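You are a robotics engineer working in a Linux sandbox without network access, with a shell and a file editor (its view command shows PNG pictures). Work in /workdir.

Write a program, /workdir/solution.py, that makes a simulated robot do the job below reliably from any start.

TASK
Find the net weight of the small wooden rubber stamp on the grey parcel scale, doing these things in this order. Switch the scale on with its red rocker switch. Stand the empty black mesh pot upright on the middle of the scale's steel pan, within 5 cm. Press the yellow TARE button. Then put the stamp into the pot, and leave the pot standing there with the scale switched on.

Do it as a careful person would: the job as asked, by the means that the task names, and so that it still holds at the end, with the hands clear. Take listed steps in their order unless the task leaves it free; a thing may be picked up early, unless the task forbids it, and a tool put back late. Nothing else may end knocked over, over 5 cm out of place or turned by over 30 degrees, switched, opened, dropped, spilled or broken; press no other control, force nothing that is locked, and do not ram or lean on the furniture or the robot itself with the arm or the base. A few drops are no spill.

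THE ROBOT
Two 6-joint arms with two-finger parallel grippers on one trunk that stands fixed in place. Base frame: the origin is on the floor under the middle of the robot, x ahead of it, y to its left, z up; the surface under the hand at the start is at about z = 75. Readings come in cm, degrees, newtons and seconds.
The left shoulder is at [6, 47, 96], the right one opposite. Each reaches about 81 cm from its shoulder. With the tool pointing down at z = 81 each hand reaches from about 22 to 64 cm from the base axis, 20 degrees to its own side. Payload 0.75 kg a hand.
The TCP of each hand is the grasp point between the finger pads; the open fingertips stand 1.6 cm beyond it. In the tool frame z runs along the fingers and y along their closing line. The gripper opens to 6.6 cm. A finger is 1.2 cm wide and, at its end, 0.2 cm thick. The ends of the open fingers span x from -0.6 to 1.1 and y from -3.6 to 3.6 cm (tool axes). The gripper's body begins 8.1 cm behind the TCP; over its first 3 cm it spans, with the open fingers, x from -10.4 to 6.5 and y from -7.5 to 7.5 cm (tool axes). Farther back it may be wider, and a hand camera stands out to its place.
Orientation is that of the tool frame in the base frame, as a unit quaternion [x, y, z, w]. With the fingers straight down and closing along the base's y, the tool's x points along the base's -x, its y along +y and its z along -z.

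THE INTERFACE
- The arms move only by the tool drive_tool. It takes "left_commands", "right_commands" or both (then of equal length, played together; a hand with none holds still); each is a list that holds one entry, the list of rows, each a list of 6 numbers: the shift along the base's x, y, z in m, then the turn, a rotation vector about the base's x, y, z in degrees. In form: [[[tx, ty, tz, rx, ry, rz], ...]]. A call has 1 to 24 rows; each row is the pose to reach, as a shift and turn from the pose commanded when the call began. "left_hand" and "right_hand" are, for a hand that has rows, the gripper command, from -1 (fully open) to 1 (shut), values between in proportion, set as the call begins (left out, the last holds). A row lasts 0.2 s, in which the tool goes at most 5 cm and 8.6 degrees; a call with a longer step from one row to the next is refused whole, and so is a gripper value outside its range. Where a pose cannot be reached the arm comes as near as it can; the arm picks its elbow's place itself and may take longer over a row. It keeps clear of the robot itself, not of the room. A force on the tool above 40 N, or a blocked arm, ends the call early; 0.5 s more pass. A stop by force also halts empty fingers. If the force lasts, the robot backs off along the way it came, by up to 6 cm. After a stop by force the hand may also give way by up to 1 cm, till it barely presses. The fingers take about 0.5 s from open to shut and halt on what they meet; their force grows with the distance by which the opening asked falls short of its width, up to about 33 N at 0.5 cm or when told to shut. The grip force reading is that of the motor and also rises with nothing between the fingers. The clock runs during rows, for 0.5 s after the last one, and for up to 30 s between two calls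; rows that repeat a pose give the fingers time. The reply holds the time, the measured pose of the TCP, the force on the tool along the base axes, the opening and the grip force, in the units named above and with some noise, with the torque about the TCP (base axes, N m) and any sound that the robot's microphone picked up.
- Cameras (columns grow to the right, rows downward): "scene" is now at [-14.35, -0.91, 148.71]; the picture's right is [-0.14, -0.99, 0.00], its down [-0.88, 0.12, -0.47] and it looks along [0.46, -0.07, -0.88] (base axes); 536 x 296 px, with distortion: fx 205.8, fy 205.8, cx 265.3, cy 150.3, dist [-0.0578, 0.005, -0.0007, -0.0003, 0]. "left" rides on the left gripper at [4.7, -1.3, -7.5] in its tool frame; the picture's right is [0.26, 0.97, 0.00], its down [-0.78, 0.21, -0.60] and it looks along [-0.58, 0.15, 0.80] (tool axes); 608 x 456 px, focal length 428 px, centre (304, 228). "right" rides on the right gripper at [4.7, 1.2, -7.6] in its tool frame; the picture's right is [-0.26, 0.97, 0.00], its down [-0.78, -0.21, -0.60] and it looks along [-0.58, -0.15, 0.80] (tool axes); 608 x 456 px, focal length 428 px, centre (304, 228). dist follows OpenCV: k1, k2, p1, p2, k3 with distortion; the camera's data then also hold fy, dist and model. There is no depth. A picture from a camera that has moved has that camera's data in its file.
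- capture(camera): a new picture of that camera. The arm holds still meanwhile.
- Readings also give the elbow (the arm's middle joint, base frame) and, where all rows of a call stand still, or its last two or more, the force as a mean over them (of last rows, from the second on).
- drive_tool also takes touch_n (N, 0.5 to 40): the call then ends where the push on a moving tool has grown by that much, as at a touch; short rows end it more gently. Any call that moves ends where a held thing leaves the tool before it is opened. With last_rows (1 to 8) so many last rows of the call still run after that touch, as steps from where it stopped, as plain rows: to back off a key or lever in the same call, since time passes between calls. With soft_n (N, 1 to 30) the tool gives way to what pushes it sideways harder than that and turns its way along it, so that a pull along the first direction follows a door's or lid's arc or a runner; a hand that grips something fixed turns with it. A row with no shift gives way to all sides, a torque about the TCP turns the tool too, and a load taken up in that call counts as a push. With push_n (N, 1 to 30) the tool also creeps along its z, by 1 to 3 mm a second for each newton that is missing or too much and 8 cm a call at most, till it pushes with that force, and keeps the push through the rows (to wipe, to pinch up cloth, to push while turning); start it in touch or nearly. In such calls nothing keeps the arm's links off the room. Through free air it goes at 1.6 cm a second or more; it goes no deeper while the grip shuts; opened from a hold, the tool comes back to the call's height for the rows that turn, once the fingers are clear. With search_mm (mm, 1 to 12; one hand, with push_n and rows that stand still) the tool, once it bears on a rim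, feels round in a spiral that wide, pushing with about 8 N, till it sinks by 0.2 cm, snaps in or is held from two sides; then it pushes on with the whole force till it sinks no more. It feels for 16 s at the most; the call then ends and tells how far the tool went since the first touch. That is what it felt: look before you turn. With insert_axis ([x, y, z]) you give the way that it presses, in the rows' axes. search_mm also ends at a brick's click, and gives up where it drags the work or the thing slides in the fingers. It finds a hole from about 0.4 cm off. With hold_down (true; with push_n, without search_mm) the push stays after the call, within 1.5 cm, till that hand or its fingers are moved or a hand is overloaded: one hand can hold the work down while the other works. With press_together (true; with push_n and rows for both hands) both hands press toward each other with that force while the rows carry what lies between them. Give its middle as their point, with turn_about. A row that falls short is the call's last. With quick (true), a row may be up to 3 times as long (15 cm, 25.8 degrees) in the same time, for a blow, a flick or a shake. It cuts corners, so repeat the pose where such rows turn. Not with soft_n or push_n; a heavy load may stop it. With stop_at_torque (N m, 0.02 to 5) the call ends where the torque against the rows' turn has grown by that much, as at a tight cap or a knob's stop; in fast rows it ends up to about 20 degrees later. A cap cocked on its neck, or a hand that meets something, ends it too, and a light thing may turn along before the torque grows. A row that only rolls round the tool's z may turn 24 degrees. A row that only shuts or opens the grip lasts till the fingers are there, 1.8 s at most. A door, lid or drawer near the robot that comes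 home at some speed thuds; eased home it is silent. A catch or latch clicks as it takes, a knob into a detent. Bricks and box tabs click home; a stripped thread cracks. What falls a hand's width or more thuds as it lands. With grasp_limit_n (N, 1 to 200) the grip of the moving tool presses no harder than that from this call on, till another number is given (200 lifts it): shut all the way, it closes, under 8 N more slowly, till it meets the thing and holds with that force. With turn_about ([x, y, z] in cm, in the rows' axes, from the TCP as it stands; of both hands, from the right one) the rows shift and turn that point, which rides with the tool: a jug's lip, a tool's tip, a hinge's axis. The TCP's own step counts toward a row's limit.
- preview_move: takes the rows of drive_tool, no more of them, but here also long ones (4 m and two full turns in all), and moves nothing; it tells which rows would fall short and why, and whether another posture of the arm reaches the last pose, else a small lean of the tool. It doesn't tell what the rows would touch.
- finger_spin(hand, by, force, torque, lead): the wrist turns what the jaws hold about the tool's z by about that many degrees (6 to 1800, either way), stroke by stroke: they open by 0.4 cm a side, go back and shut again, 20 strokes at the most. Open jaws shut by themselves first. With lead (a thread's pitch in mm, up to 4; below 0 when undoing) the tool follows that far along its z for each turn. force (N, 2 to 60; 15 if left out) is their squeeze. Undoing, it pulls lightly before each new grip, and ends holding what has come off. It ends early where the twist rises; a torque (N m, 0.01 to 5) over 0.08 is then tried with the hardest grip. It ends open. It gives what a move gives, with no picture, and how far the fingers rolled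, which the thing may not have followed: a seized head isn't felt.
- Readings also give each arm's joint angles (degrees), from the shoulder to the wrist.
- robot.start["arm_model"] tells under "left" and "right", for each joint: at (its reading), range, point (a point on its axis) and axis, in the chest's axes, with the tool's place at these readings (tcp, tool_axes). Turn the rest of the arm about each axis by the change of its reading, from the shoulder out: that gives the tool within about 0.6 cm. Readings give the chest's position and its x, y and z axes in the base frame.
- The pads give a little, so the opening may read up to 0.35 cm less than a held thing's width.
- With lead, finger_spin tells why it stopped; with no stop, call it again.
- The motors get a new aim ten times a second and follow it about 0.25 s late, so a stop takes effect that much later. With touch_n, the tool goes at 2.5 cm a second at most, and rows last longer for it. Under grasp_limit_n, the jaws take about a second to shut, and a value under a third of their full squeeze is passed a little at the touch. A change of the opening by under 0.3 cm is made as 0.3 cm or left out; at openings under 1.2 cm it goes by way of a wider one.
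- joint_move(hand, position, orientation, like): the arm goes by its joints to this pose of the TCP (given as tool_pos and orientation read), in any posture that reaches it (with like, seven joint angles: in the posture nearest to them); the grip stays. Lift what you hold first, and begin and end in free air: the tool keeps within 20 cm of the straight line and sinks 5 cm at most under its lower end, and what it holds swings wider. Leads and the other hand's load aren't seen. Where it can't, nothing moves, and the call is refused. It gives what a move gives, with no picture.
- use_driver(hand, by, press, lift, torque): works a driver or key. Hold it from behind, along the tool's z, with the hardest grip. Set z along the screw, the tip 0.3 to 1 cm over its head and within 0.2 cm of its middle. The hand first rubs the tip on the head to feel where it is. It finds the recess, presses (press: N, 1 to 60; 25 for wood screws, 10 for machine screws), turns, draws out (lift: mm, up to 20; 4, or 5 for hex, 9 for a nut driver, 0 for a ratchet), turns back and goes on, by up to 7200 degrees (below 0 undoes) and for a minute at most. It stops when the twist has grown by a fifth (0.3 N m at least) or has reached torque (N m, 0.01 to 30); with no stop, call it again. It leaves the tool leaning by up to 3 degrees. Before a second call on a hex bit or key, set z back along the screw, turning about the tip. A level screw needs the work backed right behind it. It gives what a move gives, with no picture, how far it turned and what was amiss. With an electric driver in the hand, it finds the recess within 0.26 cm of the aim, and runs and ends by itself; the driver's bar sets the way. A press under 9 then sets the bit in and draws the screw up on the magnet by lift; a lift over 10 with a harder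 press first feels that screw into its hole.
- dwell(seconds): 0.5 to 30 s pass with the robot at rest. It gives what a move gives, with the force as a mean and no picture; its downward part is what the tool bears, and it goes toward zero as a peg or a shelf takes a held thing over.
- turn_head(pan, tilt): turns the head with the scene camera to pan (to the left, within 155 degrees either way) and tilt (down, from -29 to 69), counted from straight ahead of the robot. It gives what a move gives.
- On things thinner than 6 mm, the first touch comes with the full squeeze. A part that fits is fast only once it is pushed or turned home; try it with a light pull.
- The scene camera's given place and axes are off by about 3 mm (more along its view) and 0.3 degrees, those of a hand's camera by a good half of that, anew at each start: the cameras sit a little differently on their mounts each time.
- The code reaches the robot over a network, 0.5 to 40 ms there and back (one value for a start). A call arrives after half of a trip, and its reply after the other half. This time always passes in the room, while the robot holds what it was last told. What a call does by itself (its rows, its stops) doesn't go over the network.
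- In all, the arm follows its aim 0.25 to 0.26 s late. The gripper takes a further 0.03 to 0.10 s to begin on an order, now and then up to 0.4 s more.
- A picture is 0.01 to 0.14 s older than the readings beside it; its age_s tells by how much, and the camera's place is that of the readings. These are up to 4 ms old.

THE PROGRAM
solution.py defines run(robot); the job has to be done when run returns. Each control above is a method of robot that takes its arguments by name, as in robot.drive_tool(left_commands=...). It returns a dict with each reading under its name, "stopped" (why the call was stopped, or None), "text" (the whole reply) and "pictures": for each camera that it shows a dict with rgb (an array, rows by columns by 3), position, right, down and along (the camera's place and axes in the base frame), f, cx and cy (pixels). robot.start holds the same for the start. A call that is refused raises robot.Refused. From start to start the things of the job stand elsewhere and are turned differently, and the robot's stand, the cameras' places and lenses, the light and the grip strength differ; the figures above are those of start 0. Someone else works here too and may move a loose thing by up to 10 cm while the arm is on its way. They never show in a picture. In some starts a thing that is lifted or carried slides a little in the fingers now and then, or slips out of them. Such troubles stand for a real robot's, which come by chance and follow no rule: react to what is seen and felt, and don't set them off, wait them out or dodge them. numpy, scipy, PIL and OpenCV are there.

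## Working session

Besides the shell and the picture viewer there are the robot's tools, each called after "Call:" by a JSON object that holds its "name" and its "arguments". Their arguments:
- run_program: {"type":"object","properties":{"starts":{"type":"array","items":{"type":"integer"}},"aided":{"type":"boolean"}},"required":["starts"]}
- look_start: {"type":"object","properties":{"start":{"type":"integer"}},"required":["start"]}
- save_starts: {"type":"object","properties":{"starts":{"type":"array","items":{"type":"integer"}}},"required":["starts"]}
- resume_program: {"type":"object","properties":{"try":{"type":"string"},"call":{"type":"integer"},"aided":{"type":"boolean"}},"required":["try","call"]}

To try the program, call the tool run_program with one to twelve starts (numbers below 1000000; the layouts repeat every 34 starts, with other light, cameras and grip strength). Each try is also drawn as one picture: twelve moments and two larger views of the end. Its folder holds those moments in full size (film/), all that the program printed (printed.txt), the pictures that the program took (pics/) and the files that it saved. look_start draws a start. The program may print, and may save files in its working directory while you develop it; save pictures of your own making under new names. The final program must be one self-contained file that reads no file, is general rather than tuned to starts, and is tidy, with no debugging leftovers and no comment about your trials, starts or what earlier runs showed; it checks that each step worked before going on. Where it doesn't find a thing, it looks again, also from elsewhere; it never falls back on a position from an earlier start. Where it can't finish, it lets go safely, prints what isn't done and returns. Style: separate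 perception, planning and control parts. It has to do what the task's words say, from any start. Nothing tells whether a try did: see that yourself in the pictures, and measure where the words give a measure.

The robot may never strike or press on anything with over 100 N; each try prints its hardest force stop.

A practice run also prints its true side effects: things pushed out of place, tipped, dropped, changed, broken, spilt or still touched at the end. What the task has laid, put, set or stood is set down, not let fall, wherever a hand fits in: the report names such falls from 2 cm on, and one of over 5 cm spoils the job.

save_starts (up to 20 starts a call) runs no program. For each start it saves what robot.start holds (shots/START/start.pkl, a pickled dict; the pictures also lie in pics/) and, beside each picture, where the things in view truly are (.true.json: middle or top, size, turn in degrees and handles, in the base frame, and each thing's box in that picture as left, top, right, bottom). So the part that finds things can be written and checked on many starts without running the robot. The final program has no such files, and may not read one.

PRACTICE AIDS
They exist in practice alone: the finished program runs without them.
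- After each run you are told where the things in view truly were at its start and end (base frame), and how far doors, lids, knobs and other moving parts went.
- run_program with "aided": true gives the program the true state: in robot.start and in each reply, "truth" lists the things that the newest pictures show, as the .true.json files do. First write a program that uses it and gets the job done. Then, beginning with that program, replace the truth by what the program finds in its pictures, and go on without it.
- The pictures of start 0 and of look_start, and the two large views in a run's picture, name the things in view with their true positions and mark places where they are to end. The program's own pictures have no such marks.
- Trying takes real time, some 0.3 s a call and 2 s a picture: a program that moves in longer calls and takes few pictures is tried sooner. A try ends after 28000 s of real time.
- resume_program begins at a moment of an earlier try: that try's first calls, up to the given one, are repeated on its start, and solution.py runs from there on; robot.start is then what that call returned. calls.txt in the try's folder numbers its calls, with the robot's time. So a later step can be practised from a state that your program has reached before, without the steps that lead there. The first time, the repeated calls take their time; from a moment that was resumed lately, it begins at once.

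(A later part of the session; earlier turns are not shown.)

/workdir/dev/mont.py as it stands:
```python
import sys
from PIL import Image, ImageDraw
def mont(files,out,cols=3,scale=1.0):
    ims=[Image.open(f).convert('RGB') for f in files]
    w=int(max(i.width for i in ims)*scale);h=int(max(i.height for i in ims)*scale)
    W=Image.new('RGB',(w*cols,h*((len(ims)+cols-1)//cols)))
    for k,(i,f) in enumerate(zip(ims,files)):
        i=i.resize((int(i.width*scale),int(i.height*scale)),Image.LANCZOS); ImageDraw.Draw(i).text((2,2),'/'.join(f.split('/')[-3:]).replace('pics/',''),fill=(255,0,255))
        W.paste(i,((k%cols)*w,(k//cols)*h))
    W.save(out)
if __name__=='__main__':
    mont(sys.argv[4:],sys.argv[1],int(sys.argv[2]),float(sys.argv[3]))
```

Call:
{"name": "run_program", "arguments": {"starts": [2], "aided": true}}

```text
start 2: the program ran to its end; ended at 98 s after 90 calls; force stops 0; side effects: none; picture: runs/005_start2/film.png
truly, at the start (base frame, cm): scale switch middle [29.5, 16.8, 79.5], turned to -8.0 degrees (shut -8.0, open 8.0); pen pot middle [40.1, -28.9, 79.9], turned -29.0 degrees; scale platter top [40.5, -0.7, 80.8], turned 174.0 degrees; tare button middle [35.9, 16.2, 79.5], slid to -0.0 (shut 0.0, open 0.3); rubber stamp middle [55.3, 32.8, 78.7], turned 59.0 degrees; parcel scale middle [40.8, 2.3, 77.9], turned 174.0 degrees; sleeve snippet middle [60.8, 28.6, 75.1], turned -90.0 degrees
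truly, at the end (base frame, cm): scale switch middle [29.5, 16.8, 79.5], turned to -8.0 degrees (shut -8.0, open 8.0); pen pot middle [40.1, -28.9, 79.9], turned -29.0 degrees; scale platter top [40.5, -0.7, 80.8], turned 174.0 degrees; tare button middle [35.9, 16.2, 79.5], slid to -0.0 (shut 0.0, open 0.3); rubber stamp middle [55.3, 32.8, 78.7], turned 59.0 degrees; pen pot top [40.1, -28.9, 75.4], turned -29.0 degrees; parcel scale middle [40.8, 2.3, 77.9], turned 174.0 degrees; sleeve offcut middle [68.5, -35.9, 74.7], turned -90.0 degrees; marker pen middle [45.0, 50.0, 75.9], turned -90.0 degrees
truly, parts that move: scale switch turns from -8 (shut) to 8 (open) degrees: -8 at the start, -8 to -8 on the way, -8 at the end; tare button slides from 0 (shut) to 3 (open) mm: -0 at the start, -0 to -0 on the way, -0 at the end
 [0. 0. 0.] ang 0.0 right 72.2 [38.36, -4.78, 87.59] F [-11.7, -14.4, -1.1] op 3.0 0.1 None None []
move err [0. 0. 0.] ang 0.0 right 73.8 [38.36, -4.78, 87.59] F [-10.3, -14.9, -1.6] op 2.0 0.1 None None []
move err [0. 0. 0.] ang 0.0 right 75.3 [38.36, -4.78, 87.59] F [-9.9, -13.4, -1.5] op 1.0 0.0 None None []
move err [0. 0. 0.] ang 0.0 right 76.9 [38.36, -4.78, 87.59] F [-10.3, -13.8, -2.4] op 0.0 25.7 None None []
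move err [-0.13  0.17 -5.76] ang 0.0 right 78.3 [38.37, -4.53, 97.04] F [-3.8, -5.8, 0.8] op 6.58 0.0 None None []
move err [0.11 0.11 0.21] ang 0.5 right 81.5 [29.61, -34.42, 100.11] F [11.5, 6.6, 3.1] op 6.58 0.0 None None []
move err [-0.28 -0.16  0.22] ang 1.2 right 83.3 [39.82, -29.06, 96.12] F [-15.4, -8.6, -2.1] op 6.58 0.0 None None []
move err [ 0.08 -0.03 -0.45] ang 1.5 right 84.8 [33.11, -32.68, 89.45] F [12.7, 5.4, -1.9] op 6.58 0.1 None None []
move err [ 0.03 -0.05  0.44] ang 0.6 right 86.4 [27.76, -35.51, 86.34] F [11.6, 4.4, -2.7] op 6.58 0.0 None None []
move err [ 0.04  0.17 -0.06] ang 1.1 right 88.5 [40.14, -28.73, 97.84] F [-12.8, -5.3, -5.1] op 6.58 0.1 None None []
move err [ 0.14 -0.08 -0.78] ang 2.0 right 91.7 [40.24, -28.98, 97.12] F [13.7, 7.3, 2.0] op 6.58 0.0 None None []
move err [-0.21 -0.1  -0.27] ang 2.7 right 94.8 [39.89, -29.0, 97.63] F [1.3, -0.7, -7.9] op 6.58 0.1 None None []
move err [0.16 0.15 0.37] ang 0.4 right 95.7 [40.26, -28.75, 98.27] F [11.4, 7.7, 2.1] op 6.58 0.0 None None []
move err [ 0.11 -0.16  1.2 ] ang 2.0 right 97.0 [40.21, -29.06, 91.1] F [2.3, 1.9, 6.6] op 6.58 0.0 None None []
move err [-0.16 -0.09 -1.13] ang 2.0 right 98.2 [39.94, -28.99, 88.77] F [12.0, 5.2, -3.9] op 6.58 0.1 None None []
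time: 98.2
left_tool_pos: [28.09, 39.96, 104.5]
left_orientation: [0.155, 0.988, 0.001, -0.011]
left_wrist_force: [3.4, 0.2, -7.4]
left_wrist_torque: [-0.05, -0.38, -0.01]
left_opening: 6.58
left_grasp_force: 0.1
left_joint angles: [17.6, -23.1, 0.0, 115.9, 0.1, 88.6, -0.2]
left_elbow: [0.0, 48.89, 125.91]
right_tool_pos: [39.94, -28.99, 88.77]
right_orientation: [0.888, 0.391, 0.242, -0.019]
right_wrist_force: [12.0, 5.2, -3.9]
right_wrist_torque: [-0.14, 0.45, -0.05]
right_opening: 6.58
right_grasp_force: 0.1
right_joint angles: [27.9, 0.6, 0.0, 130.1, 0.3, 21.2, 160.0]
right_elbow: [11.5, -44.1, 125.92]
right joints allow a turn about the tool's z of: [10.0, -330.0]
chest position: [-0.01, -0.01, 96.0]
chest axes: [[1.0, 0.0, 0.0], [0.0, 1.0, 0.0], [0.0, 0.0, 1.0]]
head pan, tilt: [-16.9, 47.5]
```

```bash
cd /workdir; python3 - <<'E'
import pickle
L=pickle.load(open('runs/005_start2/log.pkl','rb'))
for i,(t,o) in enumerate(L):
    if 'text' in o:
        ex=[l for l in o['text'].split('\n') if not l.startswith(('left_','right_','chest','head','time','left joints','right joints','taken'))]
        if ex: print(i,t,ex)
print([ (i,t) for i,(t,o) in enumerate(L) if t.startswith('capture')])
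E
sed -n 56,66p runs/005_start2/calls.txt | cut -c1-300; grep -n "err" runs/005_start2/printed.txt | sed -n 9,14p; P=runs/005_start2/pics; ls $P/*.png | tr '\n' ' '
```

```text
2 drive_tool: ['left hand out of reach, approached as far as the arm can: row 7 (row 7: the arm is stretched; short by 0.6 cm and 2.0 degrees)']
18 drive_tool: ['left hand out of reach, approached as far as the arm can: row 3 (row 3: the arm is stretched; short by 0.9 cm and 0.0 degrees)']
57 drive_tool: ['right hand out of reach, approached as far as the arm can: row 13 (row 13: the arm is stretched; short by 0.5 cm and 0.0 degrees)']
73 drive_tool: ['right hand out of reach, approached as far as the arm can: row 4 (row 4: the arm is stretched; short by 0.8 cm and 0.0 degrees)']
[(5, 'capture:fing'), (7, 'capture:fing'), (9, 'capture:fing'), (11, 'capture:fing'), (13, 'capture:fing'), (15, 'capture:fing'), (17, 'capture:fing'), (20, 'capture:panel'), (22, 'capture:panel'), (24, 'capture:panel'), (26, 'capture:panel'), (28, 'capture:panel'), (33, 'capture:panel'), (35, 'capture:panel'), (37, 'capture:panel'), (40, 'capture:stamp'), (42, 'capture:stamp'), (44, 'capture:stamp'), (46, 'capture:stamp'), (51, 'capture:stamp'), (53, 'capture:stamp'), (55, 'capture:stamp'), (60, 'capture:fing'), (62, 'capture:fing'), (64, 'capture:fing'), (66, 'capture:fing'), (68, 'capture:fing'), (70, 'capture:fing'), (72, 'capture:fing'), (75, 'capture:pot'), (77, 'capture:pot'), (79, 'capture:pot'), (81, 'capture:pot'), (86, 'capture:pot'), (88, 'capture:pot'), (90, 'capture:pot')]
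56 61.4 s drive_tool
57 64.7 s drive_tool
58 66.3 s drive_tool
59 67.6 s drive_tool
60 67.6 s capture
61 69.1 s drive_tool
62 69.2 s capture
63 70.7 s drive_tool
64 70.7 s capture
65 72.2 s drive_tool
66 72.2 s capture
9:move err [-0.04 -0.02  0.  ] ang 0.0 left 15.6 [38.29, 3.6, 87.3] F [-1.9, 2.4, 2.5] op 1.0 0.0 None None []
10:move err [ 0.06 -0.06  0.25] ang 0.0 left 17.2 [38.35, 3.54, 87.55] F [-16.6, 22.5, -2.7] op 0.0 26.2 None None []
11:move err [-0.07  0.11 -8.36] ang 0.0 left 18.3 [38.43, 3.41, 94.44] F [-7.1, 10.2, -0.4] op 6.58 0.0 None None []
12:move err [-0.04 -0.19 -0.36] ang 1.4 left 20.7 [28.98, 23.19, 101.14] F [9.3, -11.0, 3.6] op 6.58 0.1 None None []
13:move err [-0.2   0.18  0.39] ang 1.3 left 22.6 [37.89, 14.24, 99.89] F [-18.9, 18.1, -6.8] op 6.58 0.1 None None []
14:move err [0.05 0.1  0.3 ] ang 0.2 left 23.9 [37.44, 14.88, 91.8] F [2.3, -2.9, 5.5] op 6.58 0.0 None None []
runs/005_start2/pics/000_left.png runs/005_start2/pics/000_right.png runs/005_start2/pics/000_scene.png runs/005_start2/pics/006_left.png runs/005_start2/pics/008_left.png runs/005_start2/pics/010_left.png runs/005_start2/pics/013_left.png runs/005_start2/pics/015_left.png runs/005_start2/pics/017_left.png runs/005_start2/pics/019_left.png runs/005_start2/pics/023_left.png runs/005_start2/pics/025_left.png runs/005_start2/pics/028_left.png runs/005_start2/pics/030_left.png runs/005_start2/pics/032_left.png runs/005_start2/pics/038_left.png runs/005_start2/pics/041_left.png runs/005_start2/pics/043_left.png runs/005_start2/pics/047_left.png runs/005_start2/pics/049_left.png runs/005_start2/pics/051_left.png runs/005_start2/pics/053_left.png runs/005_start2/pics/060_left.png runs/005_start2/pics/062_left.png runs/005_start2/pics/064_left.png runs/005_start2/pics/071_right.png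 runs/005_start2/pics/073_right.png runs/005_start2/pics/075_right.png runs/005_start2/pics/077_right.png runs/005_start2/pics/080_right.png runs/005_start2/pics/082_right.png runs/005_start2/pics/084_right.png runs/005_start2/pics/088_right.png runs/005_start2/pics/090_right.png runs/005_start2/pics/092_right.png runs/005_start2/pics/094_right.png runs/005_start2/pics/101_right.png runs/005_start2/pics/103_right.png runs/005_start2/pics/105_right.png 
```

```bash
cd /workdir; P=runs/005_start2/pics; python3 dev/mont.py m0.png 4 0.62 $P/0{06,08,10,13,15,17,19}_left.png $P/0{71,77,84}_right.png;  python3 dev/mont.py m1.png 4 0.7 $P/0{23,25,28,30,32,38,41,43,47,49,51,53,60,62,64}_left.png $P/0{88,90,92,94}_right.png $P/10{1,3,5}_right.png
```

```text
(no output)
```

View /workdir/m0.png

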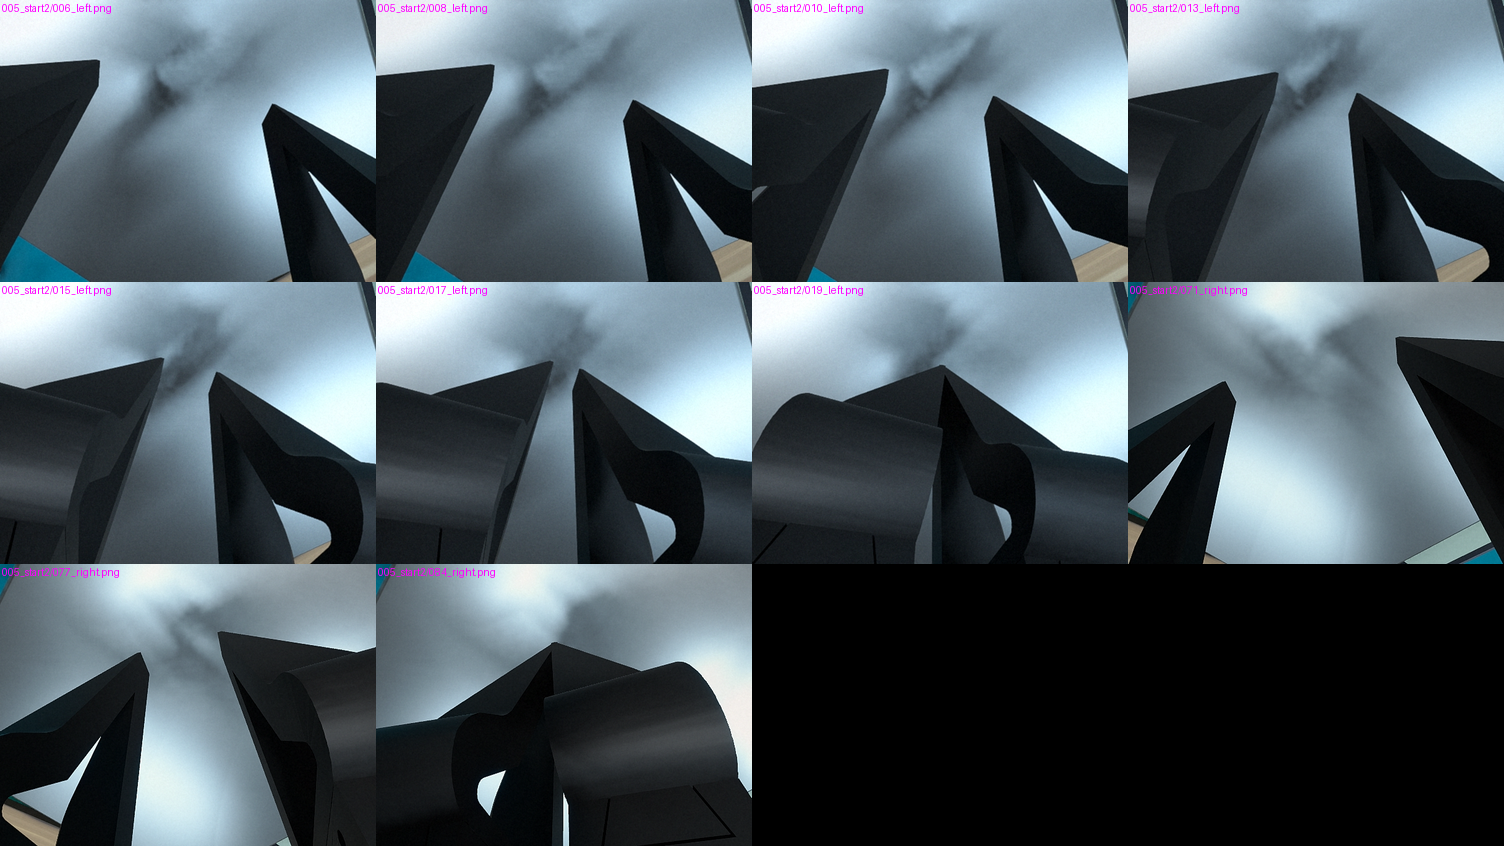

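View /workdir/m1.png

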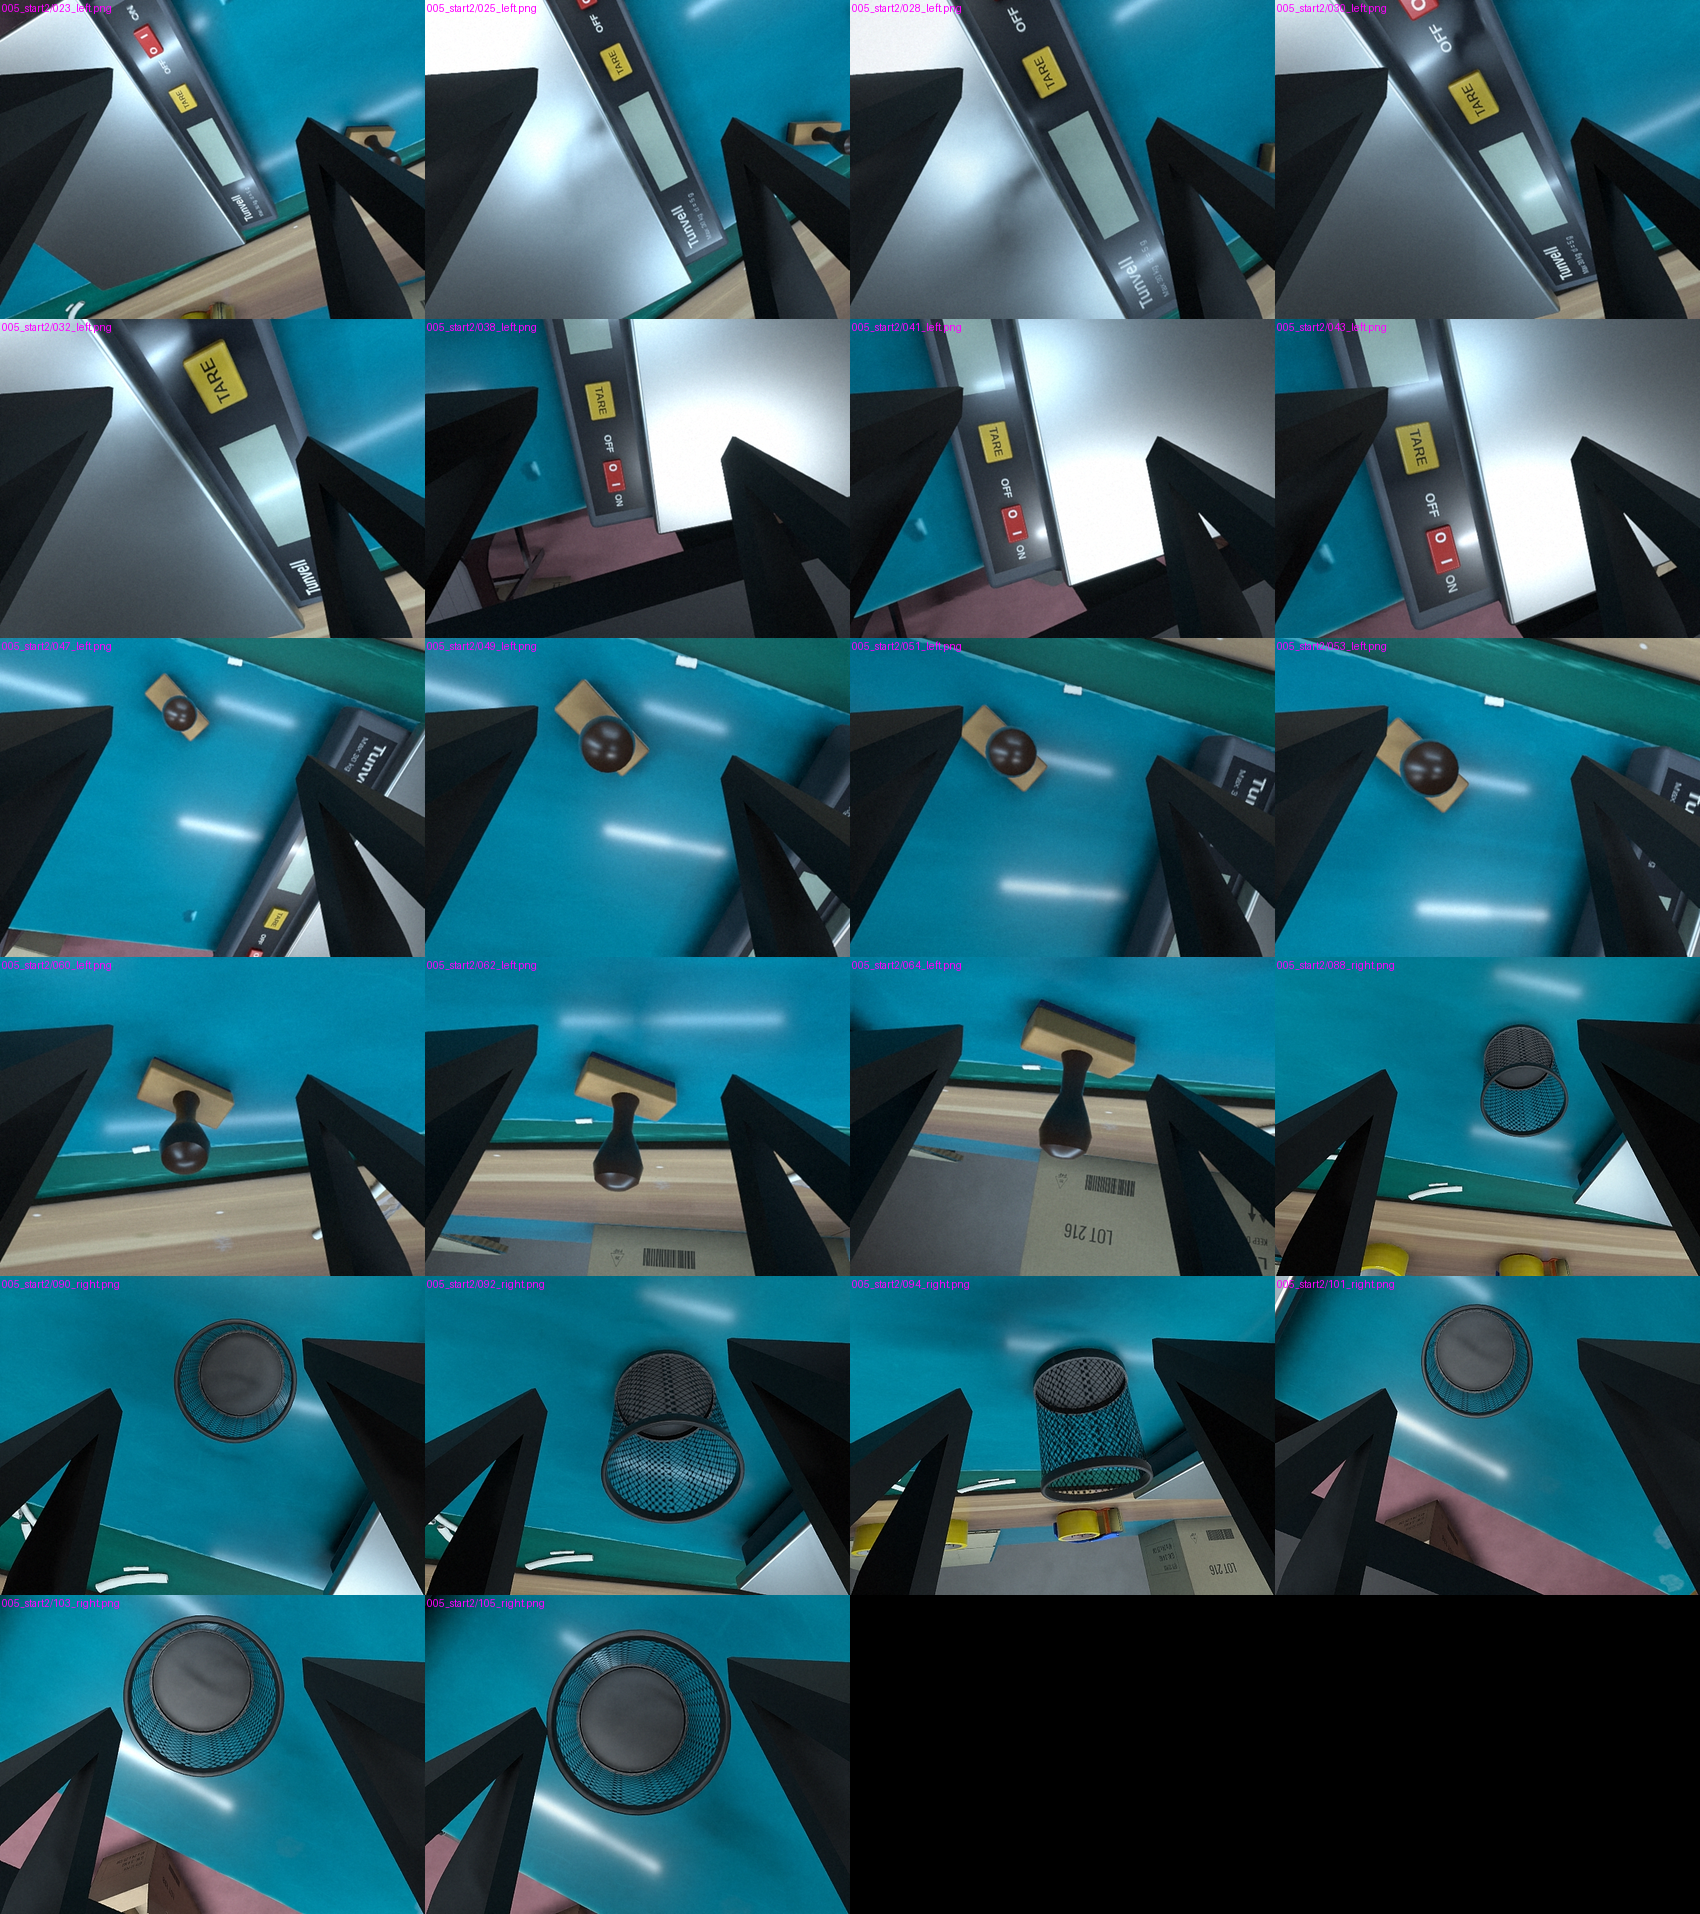

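```bash
cd /workdir; cat > dev/util.py <<'E'
import pickle,numpy as np,cv2
from scipy.spatial.transform import Rotation as Rot
def shots(run):
    L=pickle.load(open(run+'/log.pkl','rb')); out=[]; last=None; T={}
    for t,o in L:
        if 'left_tool_pos' in o: last=o
        for q in o.get('truth') or []:
            if 'centre' in q or q['name']=='scale platter': T[q['name']]=q
        if t.startswith('capture'):
            for c,p in o['pictures'].items(): out.append(dict(tag=t.split(':')[1],cam=c,pic=p,read=last,truth=dict(T)))
    return out
def toolcam(s):
    h=s['cam'];p=s['pic'];r=s['read']
    R=Rot.from_quat(r[h+'_orientation']).as_matrix(); t=np.array(r[h+'_tool_pos'])
    C=np.array([p['right'],p['down'],p['along']]).T
    return R.T@C, R.T@(p['position']-t)
E
cat > dev/c1.py <<'E'
import sys; sys.path.insert(0,'dev')
from util import *
np.set_printoptions(precision=3,suppress=True)
S=shots('runs/005_start2')
for h in('left','right'):
    F=[s for s in S if s['cam']==h]
    A=np.array([toolcam(s)[0] for s in F]);B=np.array([toolcam(s)[1] for s in F])
    print(h,A.mean(0).T,B.mean(0),B.std(0),A.std(0).max())
    for s in F:
        if s['tag']!='fing': continue
        g=cv2.GaussianBlur(s['pic']['rgb'].max(2),(0,0),0.8)
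        m=(g<62).astype(np.uint8); m=cv2.morphologyEx(m,cv2.MORPH_OPEN,np.ones((3,3)))
        cs,_=cv2.findContours(m,cv2.RETR_EXTERNAL,cv2.CHAIN_APPROX_NONE)
        print(s['read'][h+'_opening'],[cv2.approxPolyDP(c,2,True)[:,0].tolist() for c in cs if cv2.contourArea(c)>3000])
out=[]
for s in S:
    if s['tag']=='fing' and s['read'][s['cam']+'_opening']>6:
        R,t=toolcam(s); op=s['read'][s['cam']+'_opening']
        for sg in(-1,1):
            X,Z=np.meshgrid(np.arange(-4,4,.02),np.arange(-6,3,.02))
            P=np.stack([X,X*0+sg*op/2,Z],-1); q=(P-t)@R
            uv=(q[...,:2]/q[...,2:]*428.2+[304,228]).astype(np.float32)
            im=cv2.remap((255*(s['pic']['rgb']/255.)**0.5).astype(np.uint8),uv[...,0],uv[...,1],cv2.INTER_LINEAR)
            im[::50]=(255,0,0); im[:,::50]=(255,0,0); im[300]=(0,255,0); im[:,200]=(0,255,0)
            out.append(im)
cv2.imwrite('m0.png',np.hstack(out)[...,::-1])
E
python3 dev/c1.py
```

```text
left [[ 0.256  0.967 -0.   ]
 [-0.775  0.205 -0.597]
 [-0.577  0.154  0.802]] [ 4.737 -1.306 -7.532] [0.014 0.019 0.019] 0.0011986703830559023
6.6 [[[440, 169], [424, 202], [473, 455], [589, 455], [564, 398], [497, 277], [501, 276], [607, 384], [607, 258]], [[158, 98], [0, 108], [0, 437], [12, 409], [157, 139], [160, 103]]]
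5.3 [[[415, 163], [400, 197], [440, 455], [557, 455], [541, 409], [474, 281], [476, 279], [564, 378], [607, 391], [607, 269], [425, 166]], [[189, 106], [0, 123], [0, 455], [39, 455], [185, 147]]]
4.0 [[[389, 157], [376, 194], [407, 454], [525, 455], [508, 404], [453, 291], [456, 290], [519, 370], [607, 398], [607, 282], [405, 163]], [[218, 113], [0, 142], [0, 308], [14, 300], [24, 301], [0, 326], [0, 455], [87, 455], [214, 151]]]
3.0 [[[369, 152], [357, 184], [381, 455], [500, 455], [485, 405], [440, 310], [441, 307], [445, 309], [483, 364], [563, 391], [579, 403], [584, 414], [584, 430], [557, 455], [607, 455], [607, 294], [375, 152]], [[241, 118], [0, 161], [0, 286], [20, 286], [22, 289], [26, 287], [36, 290], [44, 288], [29, 351], [21, 353], [0, 350], [0, 455], [125, 455], [232, 167]]]
2.0 [[[350, 147], [338, 178], [354, 455], [474, 455], [469, 430], [455, 390], [438, 354], [439, 350], [447, 358], [519, 384], [532, 396], [536, 407], [535, 423], [504, 455], [607, 455], [607, 419], [602, 421], [601, 418], [585, 417], [587, 371], [584, 354], [585, 348], [607, 351], [607, 296], [578, 291], [358, 149]], [[263, 124], [247, 125], [92, 160], [42, 174], [0, 164], [0, 284], [12, 285], [15, 288], [23, 287], [24, 281], [26, 286], [34, 284], [36, 288], [40, 288], [42, 284], [56, 290], [77, 290], [78, 293], [112, 296], [118, 300], [127, 298], [109, 366], [58, 360], [0, 348], [0, 455], [159, 455], [237, 215], [253, 174]]]
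1.0 [[[329, 141], [318, 175], [326, 455], [607, 455], [607, 419], [587, 414], [585, 411], [588, 407], [581, 413], [574, 406], [563, 408], [555, 402], [548, 403], [545, 400], [530, 398], [529, 340], [533, 336], [538, 339], [557, 340], [568, 347], [573, 346], [576, 349], [606, 355], [607, 293], [539, 283], [537, 278], [339, 145]], [[285, 129], [267, 131], [88, 184], [20, 165], [0, 164], [0, 285], [3, 288], [19, 290], [21, 286], [24, 290], [37, 290], [43, 293], [49, 292], [50, 288], [53, 292], [56, 289], [65, 292], [74, 288], [75, 294], [87, 290], [89, 295], [92, 294], [92, 290], [96, 294], [99, 291], [102, 293], [103, 290], [104, 295], [152, 299], [153, 303], [158, 303], [157, 299], [162, 296], [166, 304], [174, 302], [175, 306], [178, 306], [179, 297], [183, 302], [181, 296], [185, 292], [208, 297], [190, 366], [183, 373], [181, 370], [175, 370], [178, 365], [175, 369], [169, 367], [168, 371], [160, 373], [151, 371], [150, 367], [143, 371], [103, 362], [94, 364], [36, 354], [33, 351], [21, 352], [0, 348], [0, 455], [193, 454], [253, 242], [277, 169]]]
0.0 [[[0, 353], [0, 455], [262, 455], [264, 420], [276, 382], [275, 370], [271, 373], [261, 368], [257, 371], [245, 369], [244, 372], [239, 369], [238, 372], [233, 371], [231, 374], [228, 371], [233, 367], [220, 367], [216, 370], [208, 368], [202, 372], [197, 368], [192, 371], [186, 369], [185, 372], [184, 369], [173, 371], [167, 367], [165, 371], [148, 366], [132, 367], [130, 364], [125, 366], [93, 360], [79, 362], [57, 357], [56, 361], [52, 355], [49, 359], [47, 356]], [[0, 275], [2, 288], [22, 292], [45, 291], [73, 296], [82, 294], [83, 297], [96, 292], [99, 297], [103, 291], [105, 294], [113, 291], [120, 293], [120, 297], [131, 294], [139, 295], [140, 298], [145, 296], [147, 300], [165, 298], [174, 304], [182, 302], [187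, 306], [204, 307], [204, 301], [209, 306], [209, 300], [214, 307], [218, 307], [219, 302], [225, 303], [233, 299], [234, 301], [230, 302], [232, 305], [240, 300], [251, 300], [257, 303], [275, 303], [293, 309], [295, 313], [292, 324], [291, 455], [607, 455], [607, 416], [603, 413], [595, 415], [587, 408], [579, 412], [576, 406], [555, 407], [545, 401], [532, 405], [525, 401], [521, 403], [519, 397], [507, 392], [498, 392], [490, 386], [486, 388], [475, 384], [471, 388], [467, 383], [457, 384], [458, 329], [466, 326], [493, 329], [504, 336], [528, 339], [538, 337], [544, 341], [588, 348], [607, 355], [607, 294], [582, 285], [496, 273], [493, 267], [309, 135], [268, 147], [147, 195], [91, 180], [73, 183], [52, 197], [33, 218]]]
right [[-0.255  0.967  0.   ]
 [-0.776 -0.204 -0.596]
 [-0.576 -0.152  0.803]] [ 4.732  1.267 -7.635] [0.008 0.011 0.016] 0.0010057346039249932
6.6 [[[157, 161], [0, 239], [0, 356], [89, 271], [101, 263], [35, 381], [30, 383], [21, 377], [16, 379], [10, 371], [0, 373], [1, 385], [25, 396], [2, 455], [120, 455], [173, 192]], [[433, 90], [436, 131], [588, 419], [585, 423], [520, 455], [534, 455], [590, 427], [607, 455], [607, 97]]]
5.3 [[[182, 155], [177, 155], [0, 249], [0, 384], [49, 406], [33, 455], [152, 455], [197, 192]], [[403, 98], [408, 138], [548, 437], [546, 442], [520, 455], [534, 455], [549, 447], [556, 455], [607, 455], [607, 281], [588, 264], [590, 261], [607, 260], [607, 112], [412, 96]]]
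4.0 [[[207, 149], [196, 152], [0, 260], [0, 384], [75, 418], [65, 455], [185, 455], [221, 189], [220, 178]], [[375, 105], [380, 144], [507, 455], [607, 455], [607, 258], [601, 243], [607, 237], [607, 131], [396, 105]]]
3.0 [[[227, 144], [216, 147], [0, 270], [0, 455], [57, 455], [4, 410], [2, 396], [6, 387], [96, 426], [91, 455], [211, 455], [240, 176]], [[353, 110], [360, 151], [471, 454], [607, 455], [607, 291], [589, 291], [571, 298], [567, 296], [549, 301], [533, 301], [519, 258], [520, 254], [607, 238], [607, 136], [574, 144], [399, 115]]]
2.0 [[[246, 139], [226, 148], [23, 270], [0, 274], [0, 455], [108, 455], [65, 414], [114, 434], [116, 432], [53, 396], [49, 391], [52, 377], [67, 363], [144, 341], [173, 299], [175, 302], [132, 396], [122, 432], [119, 434], [117, 455], [238, 455], [259, 172]], [[331, 116], [339, 154], [436, 455], [607, 455], [607, 295], [586, 298], [585, 302], [579, 299], [562, 305], [535, 304], [526, 309], [512, 307], [497, 312], [469, 312], [456, 316], [451, 307], [441, 269], [607, 232], [607, 133], [526, 154], [345, 116]]]
1.0 [[[267, 134], [260, 135], [57, 262], [0, 271], [0, 455], [266, 455], [279, 176]], [[310, 121], [403, 455], [607, 455], [607, 293], [598, 291], [592, 296], [588, 294], [576, 300], [567, 297], [558, 302], [533, 301], [530, 305], [527, 302], [518, 304], [517, 307], [516, 303], [507, 307], [494, 307], [482, 311], [475, 309], [438, 314], [418, 312], [413, 315], [406, 313], [389, 317], [379, 313], [379, 320], [372, 298], [373, 295], [377, 299], [384, 290], [398, 288], [411, 280], [426, 278], [431, 274], [438, 275], [442, 270], [459, 268], [474, 261], [477, 263], [478, 260], [488, 257], [493, 258], [497, 255], [579, 238], [595, 243], [606, 242], [607, 154], [589, 144], [568, 141], [480, 163], [321, 121]]]
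0.0 [[[0, 267], [0, 455], [301, 455], [302, 369], [312, 389], [313, 455], [607, 455], [607, 378], [584, 346], [581, 309], [559, 304], [555, 307], [533, 309], [491, 308], [484, 313], [473, 310], [466, 313], [455, 312], [454, 315], [451, 312], [409, 313], [395, 319], [391, 314], [383, 317], [379, 312], [372, 310], [372, 301], [401, 288], [415, 286], [423, 282], [424, 278], [431, 280], [432, 277], [435, 280], [436, 276], [445, 275], [446, 272], [467, 270], [467, 265], [474, 268], [478, 264], [492, 263], [496, 258], [508, 259], [513, 251], [527, 250], [528, 246], [540, 244], [550, 238], [553, 226], [534, 192], [517, 172], [496, 159], [484, 159], [427, 174], [287, 127], [99, 252]]]
```

View /workdir/m0.png

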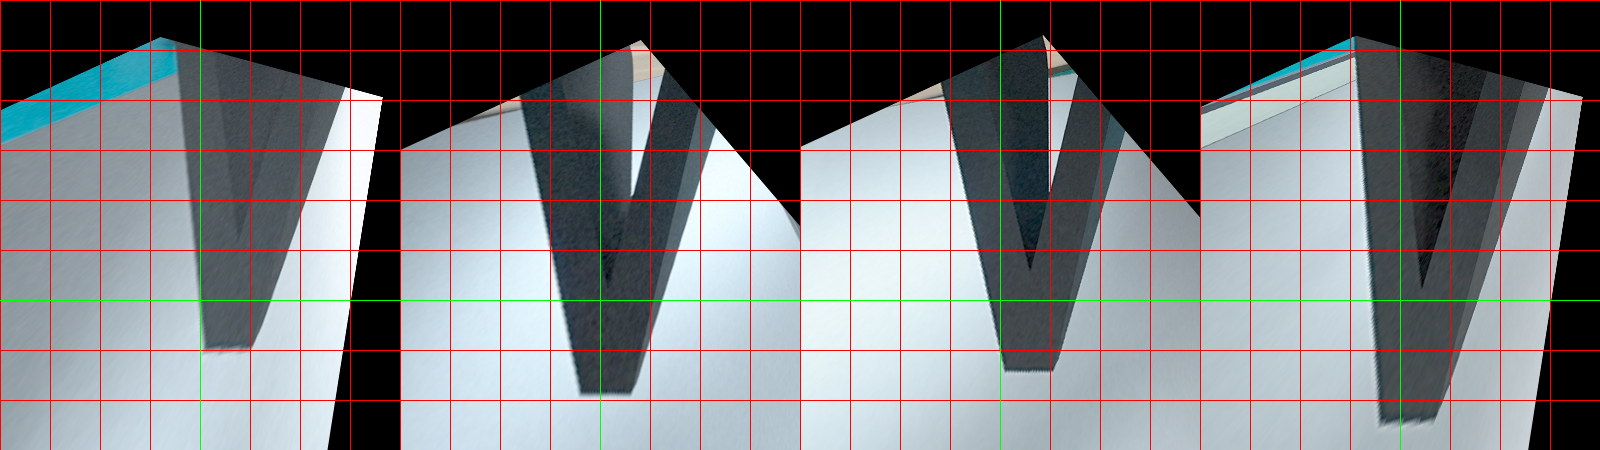

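```bash
cd /workdir; cat > dev/c2.py <<'E'
import sys; sys.path.insert(0,'dev')
from util import *
from scipy.optimize import least_squares
np.set_printoptions(precision=2,suppress=True)
S=shots('runs/005_start2')
def tri(h,sg,obs):
    s=[s for s in S if s['cam']==h][0]; R,t=toolcam(s)
    def f(P):
        r=[]
        for op,uv in obs:
            q=(P+[0,sg*op/2,0]-t)@R; r+=list(q[:2]/q[2]*428.2+[304,228]-uv)
        return r
    o=least_squares(f,[0,0,1.]); return o.x,np.abs(o.fun).max().round(1)
ops=[6.6,5.3,4,3,2,1]
print('L -y A',tri('left',-1,zip2:=list(zip(ops,[(160,98),(189.5,105.5),(218.5,112.5),(241,118),(263,124),(285,129)]))))
print('L -y B',tri('left',-1,list(zip(ops,[(158,138),(185,145),(213,152)]))))
print('L +y A',tri('left',1,list(zip(ops,[(440,169),(415,163),(389,157),(369,152),(350,147),(329,141)]))))
print('L +y B',tri('left',1,list(zip(ops,[(424,202),(400,197),(376,191),(357,184),(338,179),(318,175)]))))
print('R -y A',tri('right',-1,list(zip(ops,[(157,161),(182,155),(207,149),(227,144),(246,139),(267,134)]))))
print('R -y B',tri('right',-1,list(zip(ops,[(173,194),(197,189),(221,183),(240,177),(259,172),(279,168)]))))
print('R +y A',tri('right',1,list(zip(ops,[(433,90),(403,98),(375,105),(353,110),(331,116),(310,121)]))))
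print('R +y B',tri('right',1,list(zip(ops,[(436,131),(408,138),(380,144),(360,150),(339,154)]))))
print('L -y base',tri('left',-1,[(2,(42,174)),(1,(88,184)),(0,(147,195))]))
print('L -y bump',tri('left',-1,[(1,(20,165)),(0,(91,180))]))
print('R +y base',tri('right',1,[(3,(574,144)),(2,(526,154)),(1,(480,163)),(0,(427,174))]))
print('R -y base',tri('right',-1,[(2,(23,270)),(1,(57,262)),(0,(99,252))]))
print('L +y base',tri('left',1,[(2,(578,291)),(1,(537,280)),(0,(495,270))]))
# panel
s=[s for s in S if s['tag']=='panel'][0]; im=s['pic']['rgb']
cv2.imwrite('m0.png',cv2.resize(im,None,fx=2,fy=2,interpolation=cv2.INTER_CUBIC)[...,::-1])
E
python3 dev/c2.py
```

```text
L -y A (array([ 0.72, -0.19,  1.63]), np.float64(0.5))
L -y B (array([-0.34, -0.21,  1.78]), np.float64(0.6))
L +y A (array([ 0.69, -0.12,  1.59]), np.float64(0.7))
L +y B (array([-0.21, -0.13,  1.53]), np.float64(1.7))
R -y A (array([ 0.9 , -0.16,  1.71]), np.float64(0.6))
R -y B (array([ 0.02, -0.12,  1.56]), np.float64(1.1))
R +y A (array([ 0.92, -0.11,  1.77]), np.float64(0.5))
R +y B (array([-0.03, -0.13,  1.69]), np.float64(0.7))
L -y base (array([ 2.05, -2.26, -3.87]), np.float64(5.0))
L -y bump (array([ 2.73, -2.43, -4.75]), np.float64(0.1))
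R +y base (array([ 2.13,  2.  , -3.52]), np.float64(3.3))
R -y base (array([ 2.31, -1.8 , -3.91]), np.float64(2.3))
L +y base (array([ 2.32,  1.39, -4.27]), np.float64(1.9))
```

View /workdir/m0.png

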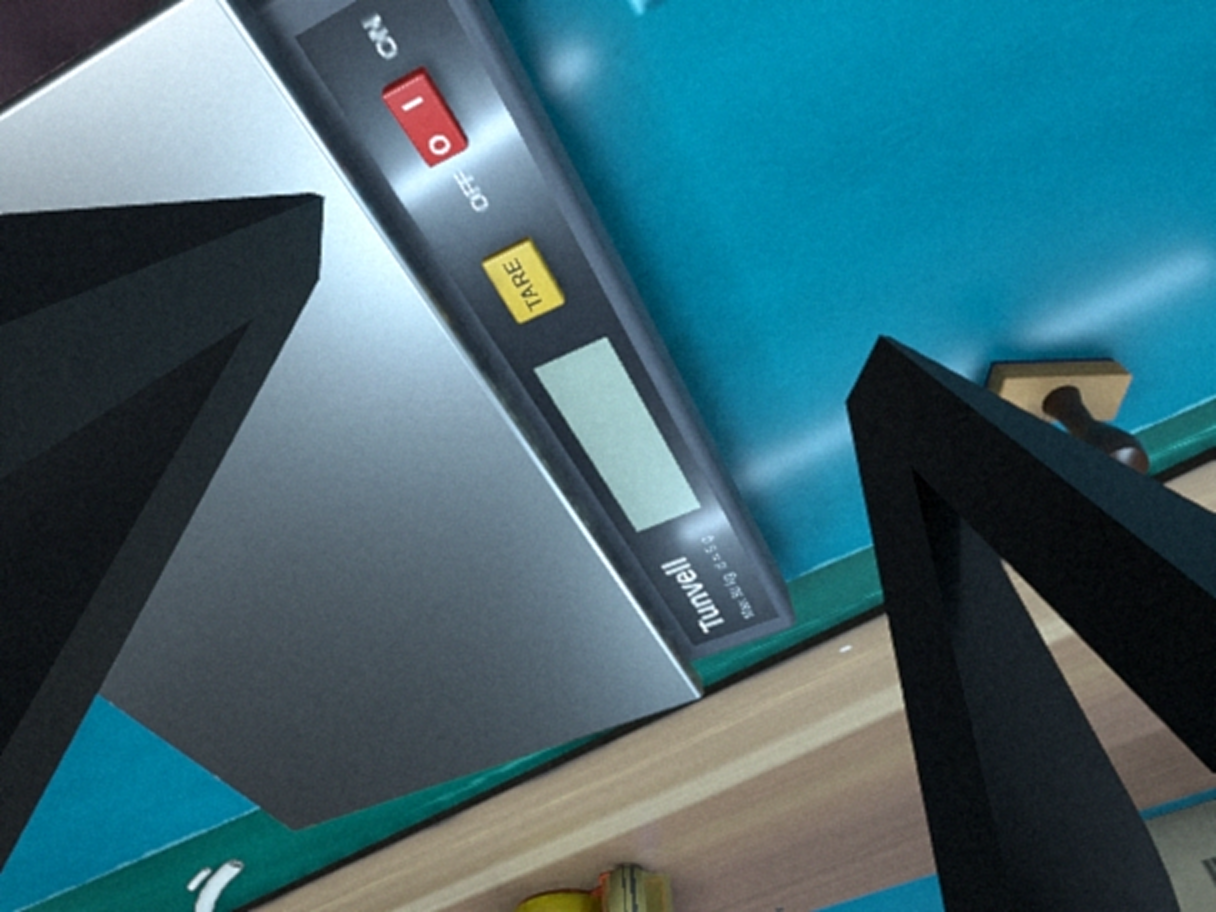

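```bash
cd /workdir; cat > dev/c3.py <<'E'
import sys; sys.path.insert(0,'dev')
from util import *
from scipy.optimize import least_squares
np.set_printoptions(precision=2,suppress=True)
S=shots('runs/005_start2')
s=[s for s in S if s['tag']=='panel'][0]; im=s['pic']['rgb']; p=s['pic']
T=s['truth']['scale platter']; Ry=Rot.from_euler('z',T['yaw'],degrees=True).as_matrix(); c=np.array(T['top'])
C=np.array([p['right'],p['down'],p['along']]).T
obj=np.array([[-18.5,-13,0],[-18.5,13,0],[6.25,-16.35,-1.0],[12.7,-16.35,-1.0],[18.5,-13,0]])
uv=(np.array([[703,693],[297,829],[525,283],[425,118],[212,-14.]])-0.5)/2
def pose(x): return Rot.from_rotvec(x[:3]).as_matrix()@C, p['position']+x[3:]
def pr(x,P):
    R,t=pose(x); q=(P@Ry.T+c-t)@R; return q[...,:2]/q[...,2:]*428.2+[304,228]
o=least_squares(lambda x:(pr(x,obj)-uv).ravel(),np.zeros(6)); print(np.degrees(o.x[:3]),o.x[3:],o.fun)
def back(u,z):
    R,t=pose(o.x); d=R@np.r_[((np.array(u)-.5)/2-[304,228])/428.2,1]; t=(t-c)@Ry; d=d@Ry; return (t+d*(z-t[2])/d[2])[:2]
print('lcd',[back(u,-1.6) for u in[(534,369),(607,338),(700,508),(638,532)]])
print('tare',[back(u,-1.0) for u in[(482,264),(529,240),(565,304),(520,324)]])
print('sw',[back(u,z) for u,z in[((382,94),-.8),((424,73),-.8),((468,149),-1.2),((433,167),-1.2)]])
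print('plate',[back(u,-1.6) for u in[(296,38),(694,645),(778,613),(445,0)]])
print('body',[back(u,-1.8) for u in[(795,618),(490,0)]])
E
python3 dev/c3.py; python3 - <<'E'
import sys; sys.path.insert(0,'dev')
import cv2,numpy as np
a=cv2.imread('/workdir/runs/005_start2/pics/064_left.png')[30:310,220:440]
b=cv2.imread('/workdir/runs/005_start2/pics/094_right.png')[80:360,240:460]
cv2.imwrite('/workdir/m0.png',cv2.resize((255*(np.hstack([a,b])/255.)**.6).astype(np.uint8),None,fx=3,fy=3,interpolation=cv2.INTER_CUBIC))
E
```

```text
[ 0.92 -3.7  -0.75] [-0.13 -0.72 -0.43] [-1.83  1.16  0.41  0.02  1.01 -1.9   1.83 -1.46 -1.61  2.12]
lcd [array([  2.44, -14.54]), array([  2.37, -17.74]), array([ -7.64, -17.65]), array([ -7.64, -14.52])]
tare [array([  7.5 , -15.21]), array([  7.53, -17.14]), array([  4.72, -17.11]), array([  4.76, -15.22])]
sw [array([ 13.92, -15.46]), array([ 13.86, -16.96]), array([ 11.17, -16.85]), array([ 11.18, -15.5 ])]
plate [array([ 16.33, -13.84]), array([-16.47, -13.75]), array([-16.27, -18.51]), array([ 15.21, -18.48])]
body [array([-17.32, -19.14]), array([ 14.58, -19.67])]
```

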